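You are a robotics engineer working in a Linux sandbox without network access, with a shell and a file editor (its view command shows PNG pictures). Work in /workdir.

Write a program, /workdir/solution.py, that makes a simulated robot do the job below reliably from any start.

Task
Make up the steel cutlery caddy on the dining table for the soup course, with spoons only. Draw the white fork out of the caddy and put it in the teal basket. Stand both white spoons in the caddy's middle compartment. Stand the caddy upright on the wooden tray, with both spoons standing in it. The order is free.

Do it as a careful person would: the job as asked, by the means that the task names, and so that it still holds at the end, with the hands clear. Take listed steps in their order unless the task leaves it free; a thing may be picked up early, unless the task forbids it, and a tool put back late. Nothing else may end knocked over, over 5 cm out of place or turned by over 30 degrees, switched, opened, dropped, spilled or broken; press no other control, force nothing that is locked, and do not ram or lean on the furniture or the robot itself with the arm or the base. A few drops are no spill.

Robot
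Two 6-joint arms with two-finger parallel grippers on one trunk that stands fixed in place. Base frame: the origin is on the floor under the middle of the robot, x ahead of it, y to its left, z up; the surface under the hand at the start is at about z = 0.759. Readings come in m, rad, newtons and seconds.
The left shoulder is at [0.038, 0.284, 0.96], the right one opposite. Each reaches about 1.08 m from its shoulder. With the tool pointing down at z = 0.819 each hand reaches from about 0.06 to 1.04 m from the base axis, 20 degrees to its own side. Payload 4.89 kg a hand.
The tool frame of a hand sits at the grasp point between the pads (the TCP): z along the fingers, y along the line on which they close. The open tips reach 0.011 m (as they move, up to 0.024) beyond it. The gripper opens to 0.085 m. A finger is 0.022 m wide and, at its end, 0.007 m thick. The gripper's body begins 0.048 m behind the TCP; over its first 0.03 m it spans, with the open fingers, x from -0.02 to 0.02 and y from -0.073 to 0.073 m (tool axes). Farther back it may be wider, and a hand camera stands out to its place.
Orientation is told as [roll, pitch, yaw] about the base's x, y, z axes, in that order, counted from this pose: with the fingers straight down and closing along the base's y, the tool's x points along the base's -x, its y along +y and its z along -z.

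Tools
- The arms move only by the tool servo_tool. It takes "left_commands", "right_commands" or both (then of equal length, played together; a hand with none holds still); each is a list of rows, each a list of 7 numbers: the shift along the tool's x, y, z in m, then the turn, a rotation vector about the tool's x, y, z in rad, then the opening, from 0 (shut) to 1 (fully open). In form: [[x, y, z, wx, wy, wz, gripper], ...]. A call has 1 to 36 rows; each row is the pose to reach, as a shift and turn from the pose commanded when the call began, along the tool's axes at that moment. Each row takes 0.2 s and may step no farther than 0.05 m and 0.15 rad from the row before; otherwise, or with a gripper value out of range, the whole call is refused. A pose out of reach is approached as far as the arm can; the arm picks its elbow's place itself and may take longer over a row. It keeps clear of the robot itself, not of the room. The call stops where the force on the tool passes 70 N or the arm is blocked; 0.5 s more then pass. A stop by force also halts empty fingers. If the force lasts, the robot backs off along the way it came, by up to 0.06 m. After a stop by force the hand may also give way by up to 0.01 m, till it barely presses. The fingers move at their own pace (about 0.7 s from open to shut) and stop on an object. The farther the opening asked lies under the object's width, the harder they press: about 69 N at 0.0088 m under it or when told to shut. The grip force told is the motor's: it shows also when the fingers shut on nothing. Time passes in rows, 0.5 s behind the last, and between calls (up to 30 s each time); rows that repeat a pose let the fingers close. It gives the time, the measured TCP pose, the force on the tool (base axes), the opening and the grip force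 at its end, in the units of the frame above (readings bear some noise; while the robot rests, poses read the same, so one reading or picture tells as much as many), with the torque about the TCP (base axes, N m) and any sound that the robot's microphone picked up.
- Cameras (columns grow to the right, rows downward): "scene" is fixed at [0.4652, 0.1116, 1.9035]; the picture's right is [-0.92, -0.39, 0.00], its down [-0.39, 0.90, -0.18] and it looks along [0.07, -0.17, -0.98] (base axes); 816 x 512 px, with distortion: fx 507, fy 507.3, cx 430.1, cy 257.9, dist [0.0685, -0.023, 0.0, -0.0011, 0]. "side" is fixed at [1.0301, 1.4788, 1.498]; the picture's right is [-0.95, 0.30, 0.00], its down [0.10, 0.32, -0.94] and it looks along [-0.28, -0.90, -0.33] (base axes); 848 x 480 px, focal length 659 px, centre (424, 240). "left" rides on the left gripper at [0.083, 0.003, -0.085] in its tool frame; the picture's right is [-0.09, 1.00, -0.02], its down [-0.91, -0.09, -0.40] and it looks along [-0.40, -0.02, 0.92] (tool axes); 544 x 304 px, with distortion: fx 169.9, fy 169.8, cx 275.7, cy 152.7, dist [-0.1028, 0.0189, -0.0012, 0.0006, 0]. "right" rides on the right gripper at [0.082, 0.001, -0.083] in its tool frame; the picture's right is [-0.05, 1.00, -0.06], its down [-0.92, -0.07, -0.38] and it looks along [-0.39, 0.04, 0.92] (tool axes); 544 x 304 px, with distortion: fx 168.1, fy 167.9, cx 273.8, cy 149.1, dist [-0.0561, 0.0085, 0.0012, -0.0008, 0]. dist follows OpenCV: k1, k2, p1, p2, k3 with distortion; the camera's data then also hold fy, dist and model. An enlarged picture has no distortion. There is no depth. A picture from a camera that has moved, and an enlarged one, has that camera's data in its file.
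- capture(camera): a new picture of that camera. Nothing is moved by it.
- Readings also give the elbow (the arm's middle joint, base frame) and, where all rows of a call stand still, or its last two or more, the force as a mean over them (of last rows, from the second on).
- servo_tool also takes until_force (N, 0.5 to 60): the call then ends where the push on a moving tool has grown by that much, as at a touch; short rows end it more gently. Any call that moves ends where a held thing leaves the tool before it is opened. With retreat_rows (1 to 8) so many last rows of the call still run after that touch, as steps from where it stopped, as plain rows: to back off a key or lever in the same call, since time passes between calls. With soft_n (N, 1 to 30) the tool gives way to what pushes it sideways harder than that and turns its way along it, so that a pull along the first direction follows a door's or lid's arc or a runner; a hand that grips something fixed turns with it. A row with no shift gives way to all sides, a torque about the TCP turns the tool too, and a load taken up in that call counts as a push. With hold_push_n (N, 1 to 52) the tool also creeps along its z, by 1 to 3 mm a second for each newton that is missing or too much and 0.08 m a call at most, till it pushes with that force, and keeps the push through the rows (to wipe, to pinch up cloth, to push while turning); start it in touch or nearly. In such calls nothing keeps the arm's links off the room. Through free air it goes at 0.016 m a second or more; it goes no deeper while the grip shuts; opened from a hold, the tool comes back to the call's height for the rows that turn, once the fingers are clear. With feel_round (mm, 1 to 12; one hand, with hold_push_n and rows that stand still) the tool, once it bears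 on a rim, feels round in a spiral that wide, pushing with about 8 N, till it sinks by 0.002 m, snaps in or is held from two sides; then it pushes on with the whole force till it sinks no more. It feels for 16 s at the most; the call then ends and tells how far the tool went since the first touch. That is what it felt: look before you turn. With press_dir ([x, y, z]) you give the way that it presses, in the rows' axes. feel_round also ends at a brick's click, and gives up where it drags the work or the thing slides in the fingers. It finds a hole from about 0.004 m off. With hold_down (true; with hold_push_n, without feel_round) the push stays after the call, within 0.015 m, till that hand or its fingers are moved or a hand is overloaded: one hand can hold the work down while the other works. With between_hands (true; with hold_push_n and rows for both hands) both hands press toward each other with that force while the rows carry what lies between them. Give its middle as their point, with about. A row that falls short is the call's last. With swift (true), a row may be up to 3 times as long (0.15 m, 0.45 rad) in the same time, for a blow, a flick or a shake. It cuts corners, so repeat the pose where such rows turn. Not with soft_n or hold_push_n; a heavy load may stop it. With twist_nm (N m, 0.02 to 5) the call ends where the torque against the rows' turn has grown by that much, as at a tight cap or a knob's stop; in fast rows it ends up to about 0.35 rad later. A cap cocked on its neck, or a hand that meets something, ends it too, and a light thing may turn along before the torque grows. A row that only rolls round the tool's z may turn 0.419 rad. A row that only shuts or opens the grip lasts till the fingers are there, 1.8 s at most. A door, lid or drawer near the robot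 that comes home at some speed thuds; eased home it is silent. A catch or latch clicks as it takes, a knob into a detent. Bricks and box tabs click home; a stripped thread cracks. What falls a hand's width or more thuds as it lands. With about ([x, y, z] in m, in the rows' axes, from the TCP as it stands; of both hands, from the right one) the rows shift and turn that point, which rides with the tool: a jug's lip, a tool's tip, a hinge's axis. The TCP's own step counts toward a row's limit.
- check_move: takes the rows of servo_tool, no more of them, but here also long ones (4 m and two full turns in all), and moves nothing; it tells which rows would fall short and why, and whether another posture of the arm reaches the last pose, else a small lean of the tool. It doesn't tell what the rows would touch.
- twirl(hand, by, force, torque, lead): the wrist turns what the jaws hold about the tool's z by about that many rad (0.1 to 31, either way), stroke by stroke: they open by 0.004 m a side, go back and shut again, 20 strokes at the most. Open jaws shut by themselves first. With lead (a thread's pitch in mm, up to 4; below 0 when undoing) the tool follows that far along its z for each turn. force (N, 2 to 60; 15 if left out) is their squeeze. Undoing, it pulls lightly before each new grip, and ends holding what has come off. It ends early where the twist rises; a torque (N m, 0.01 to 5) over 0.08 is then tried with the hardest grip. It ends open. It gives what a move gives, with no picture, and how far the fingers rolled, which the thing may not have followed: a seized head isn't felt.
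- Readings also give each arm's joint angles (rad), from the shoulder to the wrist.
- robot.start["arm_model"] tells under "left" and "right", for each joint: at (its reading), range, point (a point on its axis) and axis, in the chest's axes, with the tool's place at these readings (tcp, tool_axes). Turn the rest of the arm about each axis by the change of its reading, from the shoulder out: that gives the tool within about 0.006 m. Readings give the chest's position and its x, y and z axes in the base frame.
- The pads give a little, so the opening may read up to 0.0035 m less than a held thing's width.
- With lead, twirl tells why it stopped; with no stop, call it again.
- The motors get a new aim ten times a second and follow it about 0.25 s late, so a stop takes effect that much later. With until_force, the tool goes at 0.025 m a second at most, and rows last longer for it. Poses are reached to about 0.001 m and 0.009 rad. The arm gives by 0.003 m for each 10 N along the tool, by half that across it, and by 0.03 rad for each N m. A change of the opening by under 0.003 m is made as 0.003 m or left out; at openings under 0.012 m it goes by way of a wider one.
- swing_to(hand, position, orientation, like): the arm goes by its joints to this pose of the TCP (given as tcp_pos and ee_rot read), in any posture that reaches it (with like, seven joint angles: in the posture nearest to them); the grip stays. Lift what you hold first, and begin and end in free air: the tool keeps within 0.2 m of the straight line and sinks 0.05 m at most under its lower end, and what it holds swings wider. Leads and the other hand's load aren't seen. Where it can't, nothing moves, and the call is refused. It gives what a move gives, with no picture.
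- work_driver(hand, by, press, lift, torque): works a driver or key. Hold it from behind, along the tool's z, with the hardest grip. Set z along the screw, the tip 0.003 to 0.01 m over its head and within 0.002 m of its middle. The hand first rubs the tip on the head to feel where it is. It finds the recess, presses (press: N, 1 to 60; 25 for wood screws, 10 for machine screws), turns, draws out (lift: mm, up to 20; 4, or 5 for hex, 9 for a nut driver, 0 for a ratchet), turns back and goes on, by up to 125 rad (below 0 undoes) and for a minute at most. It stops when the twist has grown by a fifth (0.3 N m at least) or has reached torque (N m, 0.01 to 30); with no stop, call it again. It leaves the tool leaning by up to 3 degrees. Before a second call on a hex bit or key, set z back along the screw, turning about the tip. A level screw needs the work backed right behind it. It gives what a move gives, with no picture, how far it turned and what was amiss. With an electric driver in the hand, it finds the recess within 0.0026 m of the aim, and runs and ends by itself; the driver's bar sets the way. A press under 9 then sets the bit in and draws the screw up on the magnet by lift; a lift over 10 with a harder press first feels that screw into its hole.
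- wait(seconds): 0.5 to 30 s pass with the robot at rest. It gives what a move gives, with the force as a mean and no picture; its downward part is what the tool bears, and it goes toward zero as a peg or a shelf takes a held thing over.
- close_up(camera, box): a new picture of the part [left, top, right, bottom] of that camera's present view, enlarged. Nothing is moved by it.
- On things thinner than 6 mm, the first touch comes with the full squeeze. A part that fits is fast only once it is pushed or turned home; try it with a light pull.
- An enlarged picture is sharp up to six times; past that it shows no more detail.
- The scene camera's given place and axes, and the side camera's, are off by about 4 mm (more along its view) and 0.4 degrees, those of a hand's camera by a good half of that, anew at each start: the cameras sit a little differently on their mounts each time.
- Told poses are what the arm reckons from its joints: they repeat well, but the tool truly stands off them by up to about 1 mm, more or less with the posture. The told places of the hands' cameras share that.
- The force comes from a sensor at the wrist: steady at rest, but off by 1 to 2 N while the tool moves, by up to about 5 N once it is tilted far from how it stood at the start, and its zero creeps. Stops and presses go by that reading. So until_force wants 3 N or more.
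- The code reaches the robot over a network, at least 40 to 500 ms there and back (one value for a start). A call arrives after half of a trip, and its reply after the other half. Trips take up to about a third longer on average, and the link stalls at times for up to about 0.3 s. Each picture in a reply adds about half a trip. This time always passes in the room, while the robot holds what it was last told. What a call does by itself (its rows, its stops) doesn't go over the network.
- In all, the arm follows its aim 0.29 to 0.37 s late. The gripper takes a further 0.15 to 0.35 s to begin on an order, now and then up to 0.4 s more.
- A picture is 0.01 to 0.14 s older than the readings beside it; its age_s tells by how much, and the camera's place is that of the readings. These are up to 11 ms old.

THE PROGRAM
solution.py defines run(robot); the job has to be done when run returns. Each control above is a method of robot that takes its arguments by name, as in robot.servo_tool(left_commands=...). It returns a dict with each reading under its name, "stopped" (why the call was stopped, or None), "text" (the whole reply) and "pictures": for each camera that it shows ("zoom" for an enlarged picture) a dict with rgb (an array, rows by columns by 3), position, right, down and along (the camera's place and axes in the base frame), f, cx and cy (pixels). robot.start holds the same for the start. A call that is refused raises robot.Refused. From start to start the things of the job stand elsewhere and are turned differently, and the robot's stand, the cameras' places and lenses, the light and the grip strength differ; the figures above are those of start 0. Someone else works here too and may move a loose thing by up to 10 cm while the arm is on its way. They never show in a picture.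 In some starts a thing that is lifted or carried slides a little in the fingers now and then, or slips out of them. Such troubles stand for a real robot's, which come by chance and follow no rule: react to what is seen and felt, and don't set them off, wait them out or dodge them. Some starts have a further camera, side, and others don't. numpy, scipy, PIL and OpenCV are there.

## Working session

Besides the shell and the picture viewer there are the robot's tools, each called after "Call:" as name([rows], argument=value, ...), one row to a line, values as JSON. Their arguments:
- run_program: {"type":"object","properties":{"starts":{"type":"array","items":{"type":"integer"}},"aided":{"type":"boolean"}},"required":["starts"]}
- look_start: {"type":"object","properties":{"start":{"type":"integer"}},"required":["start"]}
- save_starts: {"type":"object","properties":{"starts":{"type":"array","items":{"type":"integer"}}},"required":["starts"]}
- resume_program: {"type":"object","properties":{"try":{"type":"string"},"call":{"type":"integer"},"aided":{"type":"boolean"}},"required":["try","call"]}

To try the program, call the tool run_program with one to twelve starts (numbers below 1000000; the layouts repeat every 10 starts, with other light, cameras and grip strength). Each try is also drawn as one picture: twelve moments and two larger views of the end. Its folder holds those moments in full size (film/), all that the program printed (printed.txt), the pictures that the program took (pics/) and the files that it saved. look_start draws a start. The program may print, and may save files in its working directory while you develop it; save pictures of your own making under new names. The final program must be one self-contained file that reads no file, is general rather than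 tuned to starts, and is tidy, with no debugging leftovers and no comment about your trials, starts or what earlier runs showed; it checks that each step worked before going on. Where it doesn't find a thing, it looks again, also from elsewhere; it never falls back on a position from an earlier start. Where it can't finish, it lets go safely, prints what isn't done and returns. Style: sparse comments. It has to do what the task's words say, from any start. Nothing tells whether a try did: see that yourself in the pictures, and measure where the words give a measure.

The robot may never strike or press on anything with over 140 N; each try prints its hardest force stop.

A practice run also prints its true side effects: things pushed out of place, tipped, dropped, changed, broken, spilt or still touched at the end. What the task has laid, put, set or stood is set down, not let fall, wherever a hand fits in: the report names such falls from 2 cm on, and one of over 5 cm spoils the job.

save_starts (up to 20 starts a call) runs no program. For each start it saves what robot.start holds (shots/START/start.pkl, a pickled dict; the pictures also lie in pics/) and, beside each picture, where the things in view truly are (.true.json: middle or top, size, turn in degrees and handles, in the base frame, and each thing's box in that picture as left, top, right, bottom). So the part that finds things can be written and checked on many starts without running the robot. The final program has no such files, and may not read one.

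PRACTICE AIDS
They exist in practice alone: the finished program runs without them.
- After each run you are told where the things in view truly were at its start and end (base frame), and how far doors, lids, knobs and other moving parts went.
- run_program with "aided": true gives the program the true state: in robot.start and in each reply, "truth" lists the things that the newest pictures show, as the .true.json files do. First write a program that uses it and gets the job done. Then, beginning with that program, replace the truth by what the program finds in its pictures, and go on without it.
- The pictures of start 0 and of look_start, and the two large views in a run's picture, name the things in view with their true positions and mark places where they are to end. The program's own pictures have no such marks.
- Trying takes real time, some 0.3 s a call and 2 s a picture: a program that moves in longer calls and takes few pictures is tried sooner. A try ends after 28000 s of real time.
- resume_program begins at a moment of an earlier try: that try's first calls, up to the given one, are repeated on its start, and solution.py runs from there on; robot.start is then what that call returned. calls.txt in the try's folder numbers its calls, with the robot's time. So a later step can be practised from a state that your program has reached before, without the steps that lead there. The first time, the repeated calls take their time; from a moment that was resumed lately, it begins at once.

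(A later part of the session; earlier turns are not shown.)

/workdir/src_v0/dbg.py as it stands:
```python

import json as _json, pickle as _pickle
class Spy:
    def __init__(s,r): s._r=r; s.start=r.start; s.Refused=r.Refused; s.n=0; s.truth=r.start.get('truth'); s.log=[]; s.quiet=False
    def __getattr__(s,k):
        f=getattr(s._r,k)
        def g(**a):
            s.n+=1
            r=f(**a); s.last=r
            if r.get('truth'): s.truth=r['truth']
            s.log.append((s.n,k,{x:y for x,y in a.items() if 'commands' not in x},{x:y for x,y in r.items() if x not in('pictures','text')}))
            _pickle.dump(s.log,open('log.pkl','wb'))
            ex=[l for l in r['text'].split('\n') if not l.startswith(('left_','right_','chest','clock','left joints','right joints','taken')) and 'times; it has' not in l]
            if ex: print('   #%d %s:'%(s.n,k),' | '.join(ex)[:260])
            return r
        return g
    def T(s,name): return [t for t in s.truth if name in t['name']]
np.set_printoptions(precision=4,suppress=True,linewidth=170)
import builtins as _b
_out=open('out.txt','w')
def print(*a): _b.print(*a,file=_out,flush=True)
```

```bash
cd /workdir && cat src/arm.py src/plan.py
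```

```text
# ---------------------------------------------------------------- arms

class Arm:
    """One arm: its kinematics in the elbow-up posture, its readings and its moves."""

    def __init__(self, robot, name):
        self.robot, self.name = robot, name
        self.side = 1.0 if name == "left" else -1.0
        model = robot.start["arm_model"][name]
        point, normal = np.array(model["point"]), np.array(model["axis"][1])
        in_plane = point - np.outer(point @ normal, normal)
        self.base = point[0] + robot.start["chest position"]
        self.upper = np.linalg.norm(in_plane[3] - in_plane[1])
        self.fore = np.linalg.norm(in_plane[4] - in_plane[3])
        self.offset = (point[5] - point[0]) @ normal
        self.link = abs((point[6] - point[5]) @ model["axis"][5])
        self.length = abs((model["tcp"] - point[5]) @ model["axis"][6])
        self.limits = np.delete(model["range"], 2, axis=0)
        self.read(robot.start)
        self.opening, self.load = FULL_OPEN, None

    def read(self, reply):
        axes = Rotation.from_euler("xyz", reply[self.name + "_ee_rot"]).as_matrix() @ FINGERS_DOWN
        self.tool = pose(reply[self.name + "_tcp_pos"], axes)
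        self.width = reply[self.name + "_width"]
        self.squeeze = reply[self.name + "_grasp_force"]
        self.force = np.array(reply.get(self.name + "_mean force", reply[self.name + "_wrist_force"]))
        self.stopped = reply["stopped"]

    def solve(self, tool):
        """Joint angles and the places of elbow and wrist joints, or None out of reach."""
        along = tool[:3, 2]
        wrist = tool[:3, 3] - self.length * along - self.base
        span = np.hypot(wrist[0], wrist[1])
        if span < abs(self.offset) + 0.08:
            return None
        bearing = np.arctan2(wrist[1], wrist[0]) - np.arcsin(self.offset / span)
        out, normal = heading(bearing), heading(bearing + np.pi / 2)
        pitch = np.arctan2(along @ out, -along[2])
        link = out * np.cos(pitch) + UP * np.sin(pitch)
        knee = wrist - self.link * link
        reach, rise = knee @ out, knee[2]
        cosine = (reach ** 2 + rise ** 2 - self.upper ** 2 - self.fore ** 2) / (2 * self.upper * self.fore)
        if abs(cosine) >= 1:
            return None
        bend = np.arccos(cosine)
        lift = np.arctan2(reach, rise) - np.arctan2(self.fore * np.sin(bend), self.upper + self.fore * cosine)
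        roll = np.arctan2(-link @ tool[:3, 1], -link @ tool[:3, 0])
        angles = np.array([-self.side * bearing, lift, bend, lift + bend + pitch,
                           np.arccos(np.clip(-self.side * along @ normal, -1, 1)), self.side * roll])
        elbow = self.upper * (out * np.sin(lift) + UP * np.cos(lift))
        return angles, self.base + np.array([elbow, knee - self.offset * normal, knee, wrist])

    def slack(self, tool):
        """How far the joints stay from their ends at this pose, in rad; below 0 it is not to be used."""
        solved = self.solve(tool)
        if solved is None:
            return -1.0
        keep = np.array([0.3, 0.1, 0.25, 0.1, 0.1, 0.04])
        return min(np.min(solved[0] - self.limits[:, 0] - keep), np.min(self.limits[:, 1] - keep - solved[0]))

    def line(self, start, goal):
        """The straight way between two poses as a function of 0..1, rolling the way that the wrist can."""
        (yaw0, lean0), (yaw1, lean1) = yaw_and_lean(start[:3, :3]), yaw_and_lean(goal[:3, :3])
        spin = wrap(yaw1 - yaw0)
        first, last = self.solve(start), self.solve(goal)
        if first and last:
            change = last[0] - first[0]
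            spin += 2 * np.pi * np.round((self.side * (change[5] - change[0]) - spin) / (2 * np.pi))
        shift = goal[:3, 3] - start[:3, 3]

        def at(t):
            return pose(start[:3, 3] + t * shift, tool_axes(yaw0 + t * spin, lean0 + t * (lean1 - lean0)))
        return at, np.linalg.norm(shift), abs(spin) + np.linalg.norm(lean1 - lean0)

    def commands(self, poses):
        rows = [np.zeros(7)]
        for step in inverse(self.tool) @ np.array(poses):
            spin = turn_vector(step[:3, :3])
            spin = min(spin, spin - 2 * np.pi * unit(spin), key=lambda same: np.linalg.norm(same - rows[-1][3:6]))
            rows.append(np.array([*step[:3, 3], *spin, self.opening / FULL_OPEN]))
        return {self.name + "_commands": np.array(rows[1:]).tolist()}

    def play(self, poses, **options):
        self.read(self.robot.servo_tool(**self.commands(poses), **options))
        return not self.stopped and self.short_of(poses[-1]) < 0.008

    def move(self, *goals, speed=0.2, spin=0.6, **options):
        """Go through the goals, easing in and out of each call; False where the move was stopped or fell short."""
        legs = [self.line(start, goal) for start, goal in zip((self.tool, *goals), goals)]
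        times = np.cumsum([0] + [max(distance / speed, angle / spin, 0.001) for _, distance, angle in legs])
        longest = 6.6 if sum(leg[2] for leg in legs) < 2.8 else min(6.6, 2.8 / spin)
        calls = np.linspace(0, times[-1], int(times[-1] / longest) + 2)
        for begin, end in zip(calls, calls[1:]):
            rows = np.arange(int((end - begin) / 0.2) + 3)
            pace = np.minimum(np.minimum(rows, rows[::-1]) + 1, 3)
            marks = np.interp(begin + (end - begin) * np.cumsum(pace) / pace.sum(), times, range(len(times))) - 1e-9
            if not self.play([legs[int(mark)][0](mark % 1) for mark in marks], **options):
                return False
        return True

    def feel(self, *goals, force=4.0, speed=0.025):
        return self.move(*goals, speed=speed, spin=0.2, until_force=force)

    def short_of(self, goal):
        return np.linalg.norm(goal[:3, 3] - self.tool[:3, 3])

    def can_follow(self, poses):
        """Whether the robot's own check finds this way in reach and clear of its body."""
        picks = np.linspace(0, len(poses) - 1, min(len(poses), 36)).round().astype(int)
        try:
            reply = self.robot.check_move(**self.commands([poses[i] for i in picks]))
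        except self.robot.Refused:
            return False
        return "would fall short" not in reply["text"]

    def balls(self, tool, opening):
        """The hand and the links next to it."""
        solved = self.solve(tool)
        joints = solved[1] if solved else []
        links = [chain(a, b, 0.058, count) for a, b, count in zip(joints, joints[1:], (9, 3, 3))]
        return np.vstack([place_balls(tool, hand_balls(round(opening, 3))), *links])

    def holds(self):
        return self.width > self.opening + 0.0012

    def grip(self, opening):
        self.opening = float(np.clip(opening, 0, FULL_OPEN))
        self.play([self.tool] * 4)

    def rest(self, seconds=0.5):
        self.read(self.robot.wait(seconds=seconds))

    def parking(self):
        return pose((0.36, self.side * 0.62, self.base[2] + 0.2), tool_axes(self.side * 0.6))



# ---------------------------------------------------------------- grasps, places and ways

Grasp = namedtuple("Grasp", "tool width opening cost")
Spot = namedtuple("Spot", "frame cost")
SQUEEZE, RELEASE = 0.007, 0.0035
OVER_ALL, OVER_RIMS = 0.19, 0.15
CFG = dict(elev=73, aside=0.0, forks={0.137: 0.0, 0.144: 0.1, 0.154: 0.2}, forkd=0.0065)


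def piece_grasps(piece, lying):
    """Pinches by the edges, in the piece's frame, with the hand's camera on the handle's side."""
    if isinstance(piece, Spoon):
        places = {0.130: 0.0, 0.135: 0.2, 0.088: 1.5} if lying else {0.131: 0.0, 0.137: 0.4}
    else:
        places = {0.130: 0.1, 0.088: 0.0, 0.055: 0.0, 0.025: 0.0} if lying else CFG["forks"]
    grasps = []
    for along, face, tilt, depth in itertools.product(places, (np.eye(4), piece.face_down()),
                                                      rad(np.arange(-14, 50 if lying else 92, 7)),
                                                      (0.0,) if lying else (CFG["forkd"], 0.004)):
        width = round(piece.width(along + np.array([-0.007, 0, 0.007])).max(), 4)
        axes = turn((0, tilt, 0)) @ FINGERS_DOWN
        tool = pose(apply(face, piece.spine(along)) - axes @ (-0.006 * np.sin(tilt), 0, tip_reach(width)), axes)
        if lying:
            depth = (lowest(place_balls(tool, hand_balls(width))) - 0.001) / np.cos(tilt)
        tool = inverse(face) @ backed(tool, -depth)
        cost = places[along] + 150 * max(0.0055 - depth, 0)
        if depth > 0.0018:
            grasps += [Grasp(tool, width, width + 0.016, cost), Grasp(tool, width, width + 0.008, cost + 0.4)]
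    return grasps


def caddy_grasps(caddy):
    """Pinches on a long wall or a divider, in the caddy's frame."""
    wall, top = (caddy.size[1] - caddy.WALL) / 2, caddy.size[2]
    places = [((x, side * wall, top - 0.008), 0, 0.004) for side in (1, -1) for x in (0, 0.047, -0.047)]
    places += [((side * caddy.DIVIDER, y, top - 0.013), 90, 0.003) for side in (1, -1) for y in (0, 0.014, -0.014)]
    return [Grasp(pose(place, tool_axes(rad(yaw + flip)) @ turn((0, lean, 0))), width, 0.018,
                  20 * np.hypot(*place[:2]) + 15 * abs(np.dot(place, heading(rad(yaw)))) + yaw / 200 + abs(lean))
            for place, yaw, width in places for flip in (0, 180) for lean in rad([0, 15, -15, 30, -30])]


def caddy_spots(caddy, spoon):
    """Frames of a spoon with its handle on the middle compartment's floor and its bowl against a side, or near it.

    The dividers are the better sides: between them it stays steep even if its handle slides.
    """
    walls, balls, spots = caddy.at(np.eye(4)), spoon.balls(), []
    for yaw, aside, face in itertools.product((0, 90, 180, 270), (-0.018, -0.008, 0.0, 0.008, 0.018),
                                              (np.eye(4), spoon.face_down())):
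        frame = flat_pose(0, 0, 0, rad(yaw)) @ pose((-0.022, aside, 0), turn((0, -rad(CFG["elev"]), 0))) @ face
        frame[2, 3] += caddy.FLOOR - lowest(place_balls(frame, balls))
        while gap(walls, place_balls(frame, balls)) > 0.001:
            frame = shifted(frame, 0.0005 * heading(rad(yaw)))
        spots += [Spot(shifted(frame, -short * heading(rad(yaw))), 1.5 * bool(yaw % 180) + 60 * short + 60 * abs(abs(aside) - CFG["aside"]))
                  for short in (0.0, 0.005, 0.01, 0.015)]
    return spots


def basket_spots(basket, fork):
    """Frames of a fork along the basket with one end on its floor; the flatter, the better."""
    balls, spots = fork.balls(), []
    slopes = rad([sign * degrees for sign in (1, -1) for degrees in (*range(11, 22), 24, 27, 30)])
    for yaw, slope, x, face in itertools.product((0, np.pi), slopes, (-0.007, 0.007), (np.eye(4), fork.face_down())):
        frame = flat_pose(x, 0, 0, yaw) @ pose(axes=turn((0, -slope, 0))) @ pose((-fork.LENGTH / 2, 0, 0)) @ face
        frame[2, 3] += basket.FLOOR - lowest(place_balls(frame, balls))
        spots.append(Spot(frame, 200 * (apply(frame, (fork.LENGTH / 2, 0, 0.0055))[2] - 0.025)))
    return spots


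def tray_spots(tray, caddy, arms):
    """Frames of the caddy well inside the tray's rim; the nearer its middle, the better."""
    spots = []
    towards = [unit(apply(inverse(tray.frame), arm.base) * (1, 1, 0)) for arm in arms]
    for shift in [np.zeros(3)] + [step * way for step in (0.03, 0.055, 0.075, 0.1, 0.13) for way in towards]:
        for yaw in rad(np.arange(0, 360, 30)):
            frame = flat_pose(*shift[:2], tray.FLOOR, yaw)
            room = -tray.outside(apply(frame, caddy.rim(24))).max() - tray.WALL
            if room > 0.018:
                spots.append(Spot(frame, 5 * np.linalg.norm(shift) + 0.015 / room))
    return spots


def table_spots(space, piece, bed, arms):
    """Frames of a piece lying between the other things, and so on the table, where a leaning hand gets at its head."""
    marks = [apply(bed, [(0.02, 0, 0), (0.11, 0, 0)])] + [thing.corners(-0.1 * isinstance(thing, Tray))
                                                         for thing in space.things if isinstance(thing, Vessel)]
    hull = cv2.convexHull(np.vstack(marks)[:, :2].astype(np.float32))
    face = np.eye(4) if piece.frame[2, 2] > 0 else piece.face_down()
    regrasp = backed(pose((piece.HEAD, 0, 0.008), turn((0, rad(35), 0)) @ FINGERS_DOWN), tip_reach(0.034))
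    spots, steps = [], np.arange(-0.24, 0.25, 0.04)
    for x, y, yaw in itertools.product(steps, steps, rad(np.arange(-180, 180, 30))):
        frame = bed @ flat_pose(0.08 + x, y, 0, yaw) @ pose((-0.08, 0, 0))
        frame[2, 3] = space.level
        line = apply(frame, np.linspace((0, 0, 0), (piece.LENGTH, 0, 0), 5))
        if all(cv2.pointPolygonTest(hull, tuple(point[:2]), True) > -0.01 for point in line[::3]) and not any(
                thing.covers(line, 0.04).any() for thing in space.things if isinstance(thing, Vessel)):
            effort = min(space.effort(arm, frame @ regrasp, 0.06) for arm in arms)
            spots.append(Spot(frame @ face, 4 * effort + 3 * np.hypot(x, y) + 15 * max(0.45 - line[-1, 0], 0)))
    return sorted((spot for spot in spots if np.isfinite(spot.cost)), key=lambda spot: spot.cost)[:60]


def approach(tool, distance):
    """The pose from which the fingers come down at a thing without moving across their pads."""
    return shifted(tool, distance * unit(UP - tool[2, 1] * tool[:3, 1]))


class Space:
    """The table and the things on it that an arm has to keep clear of."""

    def __init__(self, level, things):
        self.level, self.things = level, things

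    def gaps(self, balls):
        return np.array([gap(thing, balls) for thing in self.things] or [1.0])

    def tightness(self, balls):
        gaps = self.gaps(balls)
        return np.sum(0.002 / (0.002 + gaps)) if gaps.min() > 0 else np.inf

    def effort(self, arm, tool, opening):
        """How awkward it is for the hand to come down at this pose; infinite where it can't."""
        lean = np.arccos(np.clip(-tool[2, 2], -1, 1))
        if lean > rad(62) or arm.slack(tool) < 0:
            return np.inf
        balls = arm.balls(tool, opening)
        tightness = self.tightness(balls)
        if np.isinf(tightness) or lowest(balls) < self.level - 0.003:
            return np.inf
        slack = min(arm.slack(tool), arm.slack(shifted(tool, 0.08 * UP)))
        above = np.vstack([balls + (*approach(tool, step)[:3, 3] - tool[:3, 3], 0) for step in (0.01, 0.02, 0.035)])
        if slack < 0 or self.gaps(above).min() < 0:
            return np.inf
        return tightness + 0.5 * np.exp(-slack / 0.15) + 0.35 * lean ** 4

    def raised(self, tool, opening, load, height):
        """The pose lifted until the hand and its load are that high over the table."""
        low = lowest(place_balls(tool, hand_balls(round(opening, 3))))
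        if load is not None:
            low = min(low, lowest(place_balls(tool @ load.frame, load.balls())))
        return shifted(tool, UP * max(self.level + height - low, 0))

    def passable(self, arm, tool, opening, load):
        if arm.slack(tool) < -0.02 or self.gaps(arm.balls(tool, opening)).min() < 0.01:
            return False
        return load is None or self.gaps(place_balls(tool @ load.frame, load.balls())).min() > load.BERTH

    def ways(self, arm, start, goal, opening, load=None):
        """Clear ways from above the start to above the goal; loads go low, and spoons round the basket if they can."""
        line, distance, angle = arm.line(start, goal)
        steps = np.linspace(0, 1, 2 + int(max(distance / 0.04, angle / 0.25)))
        aside = unit(np.cross(goal[:3, 3] - start[:3, 3], UP)) * min(distance, 0.3)
        heights = (OVER_ALL, OVER_RIMS) if load is None else load.CARRIED_AT
        shunned = [thing for thing in self.things if isinstance(thing, Basket) and isinstance(load, Spoon)]
        last_resorts = []
        for height, bulge in itertools.product(heights, (0, 0.2, -0.2, 0.4, -0.4, 0.7, -0.7)):
            way = [self.raised(shifted(line(t), aside * bulge * np.sin(np.pi * t)), opening, load, height) for t in steps]
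            if all(self.passable(arm, tool, opening, load) for tool in way[:0:-1]):
                risky = any(thing.covers(tool[:3, 3], 0.02) for thing in shunned for tool in way[2:-2])
                if risky or (load is not None and abs(bulge) > 0.5):
                    last_resorts.append(way)
                else:
                    yield way
        yield from last_resorts
```

```bash
cd /workdir && cat src/job.py src/dbg.py
```

```text
# ---------------------------------------------------------------- the job

class Job:
    GOALS = {Fork: Basket, Spoon: Caddy, Caddy: Tray}
    TRIES = {Fork: 5, Spoon: 8, Caddy: 5}
    UNDONE = {Fork: "the fork is not in the basket", Spoon: "the two spoons do not stand in the middle compartment",
              Caddy: "the caddy does not stand on the tray"}

    def __init__(self, robot):
        self.robot = robot
        self.arms = [Arm(robot, "left"), Arm(robot, "right")]
        self.cameras = Cameras(robot, self.arms)
        self.level, self.measured = TABLE_HEIGHT, False
        self.vessels, self.peeks, self.overview = {}, [], None
        self.contents, self.lying, self.fork_in_basket = [], [], False
        self.origin = None

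    # ---- what is where

    def standing(self):
        return [piece.at(self.vessels[Caddy].frame @ piece.frame) for piece in self.contents]

    def space(self, without=None):
        """The obstacles, less the one that is to be taken or is held."""
        things = [*self.vessels.values(), *self.lying]
        if isinstance(without, Caddy):
            return Space(self.level, [thing for thing in things if not isinstance(thing, Caddy)])
        things += self.standing()
        return Space(self.level, [thing for thing in things if not same_piece(thing, without)])

    def undone(self):
        caddy, tray = self.vessels.get(Caddy), self.vessels.get(Tray)
        done = {Fork: self.fork_in_basket, Spoon: sum(map(in_place, self.contents)) == 2,
                Caddy: caddy and tray and tray.covers(apply(caddy.frame, caddy.rim()), -tray.WALL / 2).all()}
        return [kind for kind in done if not done[kind]]

    # ---- getting about

    def follow(self, arm, way):
        speed, spin = (0.1, 0.35) if isinstance(arm.load, Caddy) else (0.2, 0.6)
        risen = arm.short_of(way[0]) < 0.003 or arm.move(way[0], speed=speed / 2)
        if not (risen and arm.move(*way[1:], speed=speed, spin=spin)):
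            self.check_hold(arm)
            raise Setback(f"the {arm.name} arm did not get through: {arm.stopped or 'out of reach'}")

    def travel(self, arm, goal):
        """Go to the goal, or above it where it lies low; False where no way leads there."""
        for way in itertools.islice(self.space(arm.load).ways(arm, arm.tool, goal, arm.opening, arm.load), 4):
            if arm.can_follow(way):
                self.follow(arm, way)
                return True
        return False

    def rise(self, arm):
        height = OVER_ALL if arm.load is None else arm.load.CARRIED_AT[0]
        top = self.space().raised(arm.tool, arm.opening, arm.load, height)
        if arm.short_of(top) > 0.003:
            clear = approach(arm.tool, min(arm.short_of(top), 0.04))
            arm.move(clear, speed=0.04)
            arm.move(self.space().raised(clear, arm.opening, arm.load, height), speed=0.1)

    def park(self, arm):
        if arm.short_of(arm.parking()) > 0.02 and not self.travel(arm, arm.parking()):
            upright = pose(arm.base + 0.55 * unit((arm.tool[:3, 3] - arm.base) * (1, 1, 0)) + 0.15 * UP, FINGERS_DOWN)
            if not (self.travel(arm, upright) and self.travel(arm, arm.parking())):
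                raise Setback(f"the {arm.name} arm finds no way back")

    def make_room(self, arm):
        for other in self.arms:
            if other is not arm:
                self.park(other)

    def look(self, eye, target):
        """Bring a hand's camera to this place, or as near as one gets, aimed at the target. Gives its name."""
        aim = turn((0, -rad(10), 0)) @ UP
        for pull in (0, 0.04, 0.08, 0.12, 0.18, 0.25, 0.35):
            options = []
            for arm, yaw in itertools.product(self.arms, rad(np.arange(0, 360, 15))):
                out = (eye - arm.base) * (1, 1, 0)
                place = eye + pull * unit(out) * np.sign(0.55 - np.linalg.norm(out))
                axes = tool_axes(yaw)
                hinge = np.cross(axes @ aim, unit(target - place))
                axes = turn(unit(hinge) * np.arcsin(np.linalg.norm(hinge))) @ axes
                tool = pose(place - axes @ self.cameras.mounts[arm.name][:3, 3], axes)
                if arm.slack(tool) > 0.05:
                    _, distance, angle = arm.line(arm.tool, tool)
                    options.append((5 * distance + angle + 3 * np.exp(-arm.slack(tool) / 0.15), arm, tool))
            for _, arm, tool in sorted(options, key=lambda option: option[0])[:8:2]:
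                self.make_room(arm)
                self.rise(arm)
                arm.opening = FULL_OPEN
                if self.travel(arm, tool):
                    self.cameras.calibrate(arm)
                    return arm.name
        raise Setback("no hand gets there to have a look")

    # ---- looking

    def overviews(self):
        """Wide views of the table: the scene camera's, then a hand's from over one part of it after another."""
        yield self.overview
        for x, y in ((0.5, 0.2), (0.85, 0.2), (0.85, -0.25), (0.5, -0.25)):
            target = np.array([x, y, self.level])
            yield self.cameras.panorama(self.look(target * (0.85, 1, 1) + 0.45 * UP, target))

    def locate(self, kind):
        known = self.vessels.get(kind)
        for view in self.overviews():
            found = spot_vessel(known or kind(None), view, self.level, 0.04 if kind is Tray and not known else 0.0)
            if found:
                return found
        raise Setback(f"the {kind.NAME} is not to be seen standing on the table")

    def survey(self):
        for arm in self.arms:
            self.cameras.calibrate(arm)
            self.park(arm)
        self.overview = self.cameras.panorama("scene")
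        self.contents, self.lying = [], []
        for kind in (Tray, Basket, Caddy):
            self.vessels[kind] = self.locate(kind)
        self.look_into_caddy()
        DBG_survey(self)

    def look_into_caddy(self):
        rough = self.vessels[Caddy]
        lift = Tray.FLOOR * self.vessels[Tray].covers(rough.frame[:3, 3])
        from_above = self.cameras.close_up("scene", rough.corners(0, 0.1, 0.04))
        rough, above_share = fit_vessel(rough.at(shifted(rough.frame, lift * UP)), [from_above])
        views, caddy = [], rough
        for x, y in ((0.04, 0.09), (-0.04, -0.09)):
            camera = self.look(apply(caddy.frame, (x, y, 0.345)), apply(caddy.frame, caddy.size * UP))
            views.append(self.cameras.close_up(camera, caddy.corners(0, 0.11, 0.03), 0.01))
            caddy = fit_vessel(caddy, views, 0.008, 0.008, 0.03)[0]
        if not self.measured:
            scale = np.mean(fit_vessel(caddy, views, 0.004, 0.006, 0.02, 0.02)[0].size[:2] / Caddy.SIZE[:2])
            caddy.size = np.array(Caddy.SIZE) * (scale if abs(scale - 1) > 0.015 else 1)
        caddy, share = fit_vessel(caddy, views, 0.003, 0.004, 0.02)
        DBG("caddy share", share, above_share)
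        if share < 0.65:
            raise Setback("the caddy is not standing where it was just seen")
        if not self.measured:
            self.register(caddy.frame[:3, 3] - rough.frame[:3, 3], above_share > 0.65)
        self.vessels[Caddy] = caddy
        fits = [(view, *fit_vessel(caddy, [view], 0.006, 0.002, 0.02)) for view in views]
        self.peeks = [Peek(view, fit) for view, fit, share in (*fits, (from_above, rough, above_share)) if share > 0.6]
        self.contents = caddy_contents([Spoon, Spoon] + [Fork] * (not self.fork_in_basket), self.peeks)

    def register(self, shift, by_scene_camera):
        """Correct the table's height and the scene camera's place by where the hand has seen the caddy."""
        self.level, self.measured = self.level + shift[2], True
        self.vessels = {kind: vessel.at(shifted(vessel.frame, shift)) for kind, vessel in self.vessels.items()}
        if by_scene_camera and np.linalg.norm(shift) < 0.035:
            self.cameras.errors["scene"] = shift
            self.overview = self.overview.moved(pose(shift))

    def look_into_basket(self):
        basket = self.vessels[Basket]
        camera = self.look(apply(basket.frame, 0.33 * UP), basket.frame[:3, 3])
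        view = self.cameras.close_up(camera, basket.corners(high=-0.05), 0.01)
        forks = [fit_lying(Fork, guess.frame, view) for guess in spot_lying(Fork, view, self.level + basket.FLOOR, 5)
                 if basket.covers(guess.point(Fork.LENGTH / 2))]
        DBG("in basket", [round(f.match, 2) for f in forks])
        self.fork_in_basket = any(fork.match > 0.6 for fork in forks)

    def bed(self, piece):
        """The flat frame on the table or the tray on which a piece is lying."""
        on_tray = self.vessels[Tray].covers(piece.point(piece.LENGTH / 2))
        return flat_pose(*piece.frame[:2, 3], self.level + Tray.FLOOR * on_tray, yaw_of(piece.frame))

    def loose(self, kind):
        """The pieces of this kind that lie about, each seen from close by."""
        for view in self.overviews():
            guesses = [fit_lying(kind, self.bed(guess), view) for guess in spot_lying(kind, view, self.level, 8)
                       if not self.vessels[Basket].covers(guess.point(kind.LENGTH / 2))]
            self.lying = []
            for guess in sorted(guesses, key=lambda piece: -piece.match):
                if guess.match > 0.6 and not any(same_piece(guess, other) for other in self.lying):
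                    self.lying.append(guess)
            DBG("guesses", [(g.point(0.08)[:2].round(2).tolist(), round(g.match, 2)) for g in self.lying])
            guesses, self.lying = self.lying[:3], [piece for piece in self.lying if piece.match > 0.72]
            for guess in guesses:
                bed = self.bed(guess)
                camera = self.look(apply(bed, (0.08, 0, 0.31)), apply(bed, (0.08, 0, 0)))
                piece = fit_lying(kind, bed, self.cameras.close_up(camera, guess.points(), 0.025))
                DBG_piece("examined", piece)
                if piece.match > 0.62:
                    yield piece

    def track(self, arm, kind, ignored=0.0):
        """See where the vessel stands now. Gives how far that is from where it was taken to be."""
        known = self.vessels[kind]
        cameras = ("scene", arm.name) if kind is Tray else (arm.name, "scene")
        for camera in cameras:
            view = self.cameras.close_up(camera, known.corners(low=known.size[2] - known.SKIRT))
            found, share = fit_vessel(known, [view], 0.005, 0.0005, 0.025)
            DBG_vessel("track %s %.2f" % (camera, share), found)
            if share > 0.62:
                break
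        else:
            views = (self.cameras.close_up(camera, known.corners(), 0.14) for camera in cameras)
            found = next(filter(None, (spot_vessel(known, view, known.frame[2, 3]) for view in views)), None)
            if found is None:
                raise Setback(f"the {kind.NAME} is no longer where it was")
            if found.frame[:3, 0] @ known.frame[:3, 0] < 0:
                found.frame = found.frame @ flat_pose(0, 0, 0, np.pi)
            DBG_vessel("refound", found)
        if found.strayed(known) > ignored:
            self.vessels[kind] = found
        return found.strayed(known)

    def recheck(self, arm, thing, lying):
        """The thing as the hand's camera shows it on the way down to it."""
        if lying:
            view = self.cameras.close_up(arm.name, thing.points())
            found = fit_piece(thing, [view], (0.004, 0.004, 0.0003), (0.02, 0.005, 0.05))
        else:
            before = self.vessels[Caddy]
            if self.track(arm, Caddy) > 0.008:
                raise Setback("the caddy has been moved")
            caddy = self.vessels[Caddy]
            if isinstance(thing, Caddy):
                return caddy
            local = thing.at(inverse(before.frame) @ thing.frame)
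            peeks = [*self.peeks, Peek(self.cameras.close_up(arm.name, caddy.corners(0, 0.11, 0.04), 0.005), caddy)]
            for peek in peeks:
                peek.claim([other for other in self.contents if not same_piece(other, local)])
            found = fit_piece(local, peeks, (0.001, 0.002, 0.002), (0.05, 0.02, 0.02))
            found.frame = caddy.frame @ found.frame
        DBG_piece("recheck", found)
        if found.match < 0.45:
            raise Setback(f"the {thing.NAME} has been moved")
        return found

    def check_hold(self, arm):
        if arm.load is not None and not arm.holds():
            name, arm.load = arm.load.NAME, None
            raise Setback(f"the {name} has slipped out of the fingers")

    def inspect(self, arm):
        """See how the load sits in the fingers now."""
        self.check_hold(arm)
        held = arm.load.at(arm.tool @ arm.load.frame)
        if isinstance(held, Caddy):
            view = self.cameras.close_up(arm.name, held.corners(low=0.11))
            found, share = fit_vessel(held, [view], 0.004, 0.004, 0.02, tilt=0.05)
            DBG_vessel("in hand %.2f strayed %.4f tilt %.1f" % (share, found.strayed(held), np.degrees(np.arccos(min(1, found.frame[2, 2])))), found)
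            if share < 0.7 or found.strayed(held) < 0.005:
                return
        else:
            pivot = apply(inverse(arm.load.frame), 0.017 * UP)[0]
            view = self.cameras.close_up(arm.name, held.points(), 0.02)
            found = fit_piece(held, [view], (0.002, 0.0007, 0.001), (0.02, 0.06, 0.03), pivot)
            if found.match < 0.62:
                view = self.cameras.close_up(arm.name, held.points(), 0.05)
                wider = fit_piece(held, [view], (0.007, 0.001, 0.003), (0.1, 0.3, 0.1), pivot)
                found = max(found, wider, key=lambda piece: piece.match)
            DBG_piece("in hand", found)
            if found.match < 0.45:
                return
        arm.load = found.at(inverse(arm.tool) @ found.frame)

    # ---- moving things

    def place(self, goal, spot):
        """A spot in the base frame. The goal is a kind of vessel, or None for the table."""
        return self.vessels[goal].frame @ spot.frame if goal else spot.frame

    def spots(self, thing, goal):
        if goal is Tray:
            return tray_spots(self.vessels[Tray], thing, self.arms)
        if goal is None:
            return table_spots(self.space(thing), thing, self.bed(thing.at(self.origin)), self.arms)
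        return (caddy_spots if goal is Caddy else basket_spots)(self.vessels[goal], thing)

    def placings(self, thing, goal, holds):
        """For holds (arm, grasp, cost): the ways to set the thing down at the goal, from the easiest on."""
        space = self.space(thing)
        others = Space(self.level, [other for other in space.things if other is not self.vessels.get(goal)])
        options, balls = [], thing.balls()
        for spot in self.spots(thing, goal):
            frame = self.place(goal, spot)
            cost = spot.cost + others.tightness(np.vstack([place_balls(shifted(frame, up * UP), balls)
                                                           for up in (0, 0.015, 0.03, 0.05, 0.08)]))
            for arm, grasp, hold_cost in holds if np.isfinite(cost) else ():
                effort = space.effort(arm, frame @ grasp.tool, grasp.width + RELEASE)
                if np.isfinite(effort):
                    spin = arm.line(thing.frame @ grasp.tool, frame @ grasp.tool)[2]
                    options.append((cost + hold_cost + effort + 0.1 * spin, arm, grasp, spot))
        return sorted(options, key=lambda option: option[0])

    def plan(self, thing, lying, goal):
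        """An arm and a grasp with which the thing can be both taken and set down, and the way to the thing."""
        self.origin = thing.frame
        around, space = self.space(), self.space(thing)
        grasps, near = (caddy_grasps(thing), around) if isinstance(thing, Caddy) else (piece_grasps(thing, lying), space)
        holds = [(arm, grasp, grasp.cost + max(near.effort(arm, thing.frame @ grasp.tool, opening)
                                               for opening in (grasp.opening, grasp.width + RELEASE)))
                 for arm in self.arms for grasp in grasps]
        failed = Counter()
        for cost, arm, grasp, spot in self.placings(thing, goal, [hold for hold in holds if np.isfinite(hold[2])]):
            key = arm.name, grasp.tool.tobytes()
            if failed[key] >= 4:
                continue
            take, put = thing.frame @ grasp.tool, self.place(goal, spot) @ grasp.tool
            there = next(around.ways(arm, arm.tool, approach(take, 0.045), grasp.opening), None)
            onward = there and next(space.ways(arm, take, put, grasp.width, thing.at(inverse(grasp.tool))), None)
            if onward:
                self.make_room(arm)
                if arm.can_follow([*there[::3], there[-1], take, *onward[::3], onward[-1], put]):
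                    DBG_plan(cost, arm, grasp, spot, take, put)
                    return arm, grasp, there
                there = arm.can_follow([*there, take])
            failed[key] += 1 if there else 4
        return None

    def take(self, arm, thing, grasp, way, lying):
        arm.opening = grasp.opening
        self.follow(arm, way)
        for distance in (0.045, 0.0):
            thing = self.recheck(arm, thing, lying)
            goal = thing.frame @ grasp.tool
            above = approach(goal, max(min(arm.short_of(goal) - 0.015, 0.06), distance))
            if not arm.feel(above, approach(goal, distance)):
                if arm.short_of(goal) > 0.005:
                    raise Setback(f"the fingers met something on their way to the {thing.NAME}")
                arm.move(approach(arm.tool, tip_reach(grasp.width) - tip_reach(grasp.opening) + 0.001))
        arm.grip(grasp.width - SQUEEZE)
        DBG("gripped", arm.width, arm.squeeze, grasp.width)
        if not arm.holds() or arm.width > grasp.width + 0.005:
            arm.grip(grasp.opening)
            raise Setback(f"the fingers did not close on the {thing.NAME} as they should")
        arm.load = thing.at(inverse(arm.tool) @ thing.frame)
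        self.lying = [other for other in self.lying if not same_piece(other, thing)]
        self.contents = [local for local, other in zip(self.contents, self.standing()) if not same_piece(other, thing)]
        self.rise(arm)

    def deliver(self, arm, goal):
        for _ in range(5):
            self.inspect(arm)
            held = arm.load.at(arm.tool @ arm.load.frame)
            grasp = Grasp(inverse(arm.load.frame), arm.width, arm.width, 0.0)
            for cost, _, _, spot in self.placings(held, goal, [(arm, grasp, 0.0)])[:12]:
                if self.travel(arm, self.place(goal, spot) @ grasp.tool):
                    DBG_plan(cost, arm, grasp, spot, arm.tool, self.place(goal, spot) @ grasp.tool)
                    break
            else:
                raise Setback(f"the {held.NAME} can't be set down in its place as it is held")
            if self.lower(arm, goal, spot):
                return self.release(arm)
            self.rise(arm)
        raise Setback(f"the {arm.load.NAME} did not go down into its place")

    def lower(self, arm, goal, spot):
        """Bring the load down on its spot, looking again on the way. False where it has to be tried anew."""
        if goal and self.track(arm, goal) > 0.015:
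            return False
        self.inspect(arm)
        end = self.place(goal, spot) @ inverse(arm.load.frame)
        above = shifted(end, (arm.tool[2, 3] - end[2, 3] - 0.003) * UP)
        if arm.short_of(above) > 0.02 or arm.line(arm.tool, end)[2] > 0.15:
            return False
        if not arm.feel(above, shifted(end, 0.025 * UP)) or (goal and self.track(arm, goal, 0.008) > 0.008):
            return False
        if goal is Tray:
            touched = not arm.feel(shifted(end, -0.012 * UP), force=6, speed=0.01)
            DBG("lowered", touched, arm.tool[2, 3] - end[2, 3], arm.force)
            return touched and arm.holds()
        arm.feel(end, force=3.5, speed=0.01)
        DBG("lowered", arm.stopped is not None, arm.tool[2, 3] - end[2, 3], arm.force)
        return arm.short_of(end) < 0.008 and arm.holds()

    def release(self, arm):
        """Open the fingers and leave; where walls keep them from opening, a little higher up."""
        shut, opening = arm.opening, max(arm.width + RELEASE, 0.014)
        for _ in range(3):
            arm.grip(opening)
            DBG("released", arm.width, opening)
            if arm.width > opening - 0.001:
                break
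            arm.grip(min(shut, arm.width - 0.004))
            arm.move(shifted(arm.tool, 0.004 * UP))
        arm.load = None
        self.rise(arm)

    def let_go(self):
        """Set down what a hand still holds, where it was taken from if it gets there, and lift the hands clear."""
        for arm in self.arms:
            if arm.load is not None and arm.holds():
                goal = self.origin @ inverse(arm.load.frame)
                try:
                    back = self.travel(arm, goal)
                except Setback:
                    back = False
                drop = lowest(place_balls(arm.tool @ arm.load.frame, arm.load.balls())) - self.level
                arm.feel(goal if back else shifted(arm.tool, -drop * UP))
                self.release(arm)
            arm.load = None
            self.rise(arm)

    def misplaced(self, kind):
        """The things of this kind that are not where they belong, and whether each is lying."""
        if kind is Caddy:
            yield self.vessels[Caddy], False
            return
        for local, piece in zip(self.contents, self.standing()):
            if isinstance(piece, kind) and not in_place(local):
                yield piece, False
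        for piece in self.loose(kind):
            yield piece, True

    def shift(self, kind):
        """Put one thing of this kind where it belongs, or first where it can be taken for that."""
        missing = 2 - sum(map(in_place, self.contents)) if kind is Spoon else 1
        for thing, lying in itertools.islice(self.misplaced(kind), missing):
            for goal in (self.GOALS[kind], None)[:1 + lying]:
                plan = self.plan(thing, lying, goal)
                if plan:
                    arm, grasp, way = plan
                    self.take(arm, thing, grasp, way, lying)
                    return self.deliver(arm, goal)
        raise Setback(f"no {kind.NAME} was found that a hand can take")

    def work(self):
        """Look, do the next thing that is undone, and look again. Gives what is left undone."""
        tries, undone = Counter(), list(self.GOALS)
        while tries["look"] < 3:
            try:
                tries["look"] += 1
                self.survey()
                if not self.fork_in_basket and not any(isinstance(piece, Fork) for piece in self.contents):
                    self.look_into_basket()
                tries["look"], undone = 0, self.undone()
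                kind = next((kind for kind in undone if tries[kind] < self.TRIES[kind]), None)
                if kind is None:
                    break
                tries[kind] += 1
                self.shift(kind)
            except (Setback, self.robot.Refused) as trouble:
                print(f"Looking again: {trouble}.")
                self.let_go()
        return undone

    def finish(self):
        for arm in self.arms:
            try:
                self.park(arm)
            except (Setback, self.robot.Refused) as trouble:
                print(f"Left as it is: {trouble}.")


def same_piece(one, other):
    if not (isinstance(one, Piece) and type(one) is type(other)):
        return False
    return np.linalg.norm(one.point(one.HEAD) - other.point(one.HEAD)) < 0.012


def in_place(piece):
    """Whether a piece, given in the caddy's frame, is a spoon standing in the middle compartment."""
    return isinstance(piece, Spoon) and abs(piece.point(0.06)[0]) < Caddy.DIVIDER


def run(robot):
    robot = DBG_robot(robot)
    job = Job(robot)
    undone = job.work()
    job.finish()
    DBG_end(job)
    print("Not done: " + "; ".join(job.UNDONE[kind] for kind in undone) + "." if undone else "Done.")


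import pickle as _pickle, builtins as _b, time as _time
np.set_printoptions(precision=4,suppress=True,linewidth=170)
_out=open('out.txt','w'); _log=open('log.pk','wb')
def DBG(*a): _b.print('[%d %.0fs]'%(SPY.n,SPY.clock),*a,file=_out,flush=True)
def print(*a): DBG('PRINT',*a); _b.print('[%d]'%SPY.n,*a)
class Spy:
    def __init__(s,r):
        s._r=r; s.start=r.start; s.Refused=r.Refused; s.n=0; s.truth=r.start.get('truth'); s.clock=0
        _pickle.dump((0,'start',{},{x:y for x,y in r.start.items() if x not in('pictures','text')}),_log)
    def __getattr__(s,k):
        f=getattr(s._r,k)
        def g(**a):
            s.n+=1
            try: r=f(**a)
            except s.Refused as e: DBG('REFUSED',k,e); raise
            s.last=r; s.clock=r.get('clock',s.clock)
            if r.get('truth') and k!='close_up': s.truth=r['truth']
            _pickle.dump((s.n,k,{x:y for x,y in a.items() if 'commands' not in x},{x:y for x,y in r.items() if x not in('pictures','text')}),_log); _log.flush()
            ex=[l for l in r['text'].split('\n') if not l.startswith(('left_','right_','chest','clock','left joints','right joints','taken')) and 'times; it has' not in l]
            if ex and (k!='check_move' or 'would fall short' in r['text']): DBG('   ',k,' | '.join(ex)[:260])
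            return r
        return g
def DBG_robot(r):
    global SPY
    SPY=Spy(r); DBG_config(); return SPY
def _tpose(t): return pose(t.get('centre',t.get('top')),turn(UP*rad(t['yaw']))@turn([0,-rad(t.get('tilt',0)),0]))
def _true(name): return [t for t in SPY.truth or [] if t['name']==name]
def DBG_vessel(m,v):
    ts=_true({'caddy':'cutlery caddy','basket':'slotted basket','tray':'tray'}[v.NAME]); e=''
    if ts:
        F=_tpose(ts[0]); F[2,3]-={'caddy':.0625,'basket':.0575,'tray':.009}[v.NAME]
        e='err %s %.1fdeg'%(((v.frame[:3,3]-F[:3,3])*1000).round(1),np.degrees(wrap(2*(yaw_of(v.frame)-yaw_of(F)))/2))
    DBG(m,v.NAME,v.frame[:3,3].round(3),'%.0f'%np.degrees(yaw_of(v.frame)),e)
def DBG_piece(m,p):
    e=''
    ts=[type(p)(_tpose(t)@pose((-p.LENGTH/2,0,-0.0057))) for t in _true('plastic '+p.NAME)]
    if ts:
        b=min(ts,key=lambda t:np.linalg.norm(t.point(.1)-p.point(.1))); R=b.frame[:3,:3]
        e='err head%s foot%s true tilt %.0f'%(((p.point(.13)-b.point(.13))@R*1000).round(0),((p.point(0.)-b.point(0.))@R*1000).round(0),np.degrees(np.arcsin(R[2,0])))
    DBG(m,p.NAME,'m%.2f'%p.match,p.point(.13).round(3),'tilt %.0f up %.2f'%(np.degrees(np.arcsin(p.frame[2,0])),p.frame[2,2]),e)
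def DBG_survey(j):
    for v in j.vessels.values(): DBG_vessel('survey',v)
    for p,l in zip(j.standing(),j.contents): DBG_piece('standing head%s foot%s'%((l.point(.13)*1000).round(),(l.point(0)*1000).round()),p)
def DBG_plan(cost,arm,grasp,spot,take,put):
    ln=lambda T:np.degrees(np.arccos(-T[2,2]))
    DBG('plan %.2f'%cost,arm.name,'pad',(apply(grasp.tool,.017*UP)*1000).round(),'open %.3f'%grasp.opening,'lean %.0f -> %.0f'%(ln(take),ln(put)),'slack %.2f %.2f'%(arm.slack(take),arm.slack(put)),'spot',(spot.frame[:3,3]*1000).round(),'yaw %.0f elev %.0f'%(np.degrees(yaw_of(spot.frame)),np.degrees(np.arcsin(spot.frame[2,0]))))
def DBG_end(j):
    DBG('END',[(t['name'],t.get('tilt')) for t in SPY.truth or [] if 'plastic' in t['name']],'cpu %.0f'%_time.process_time())
def DBG_config(): pass
```

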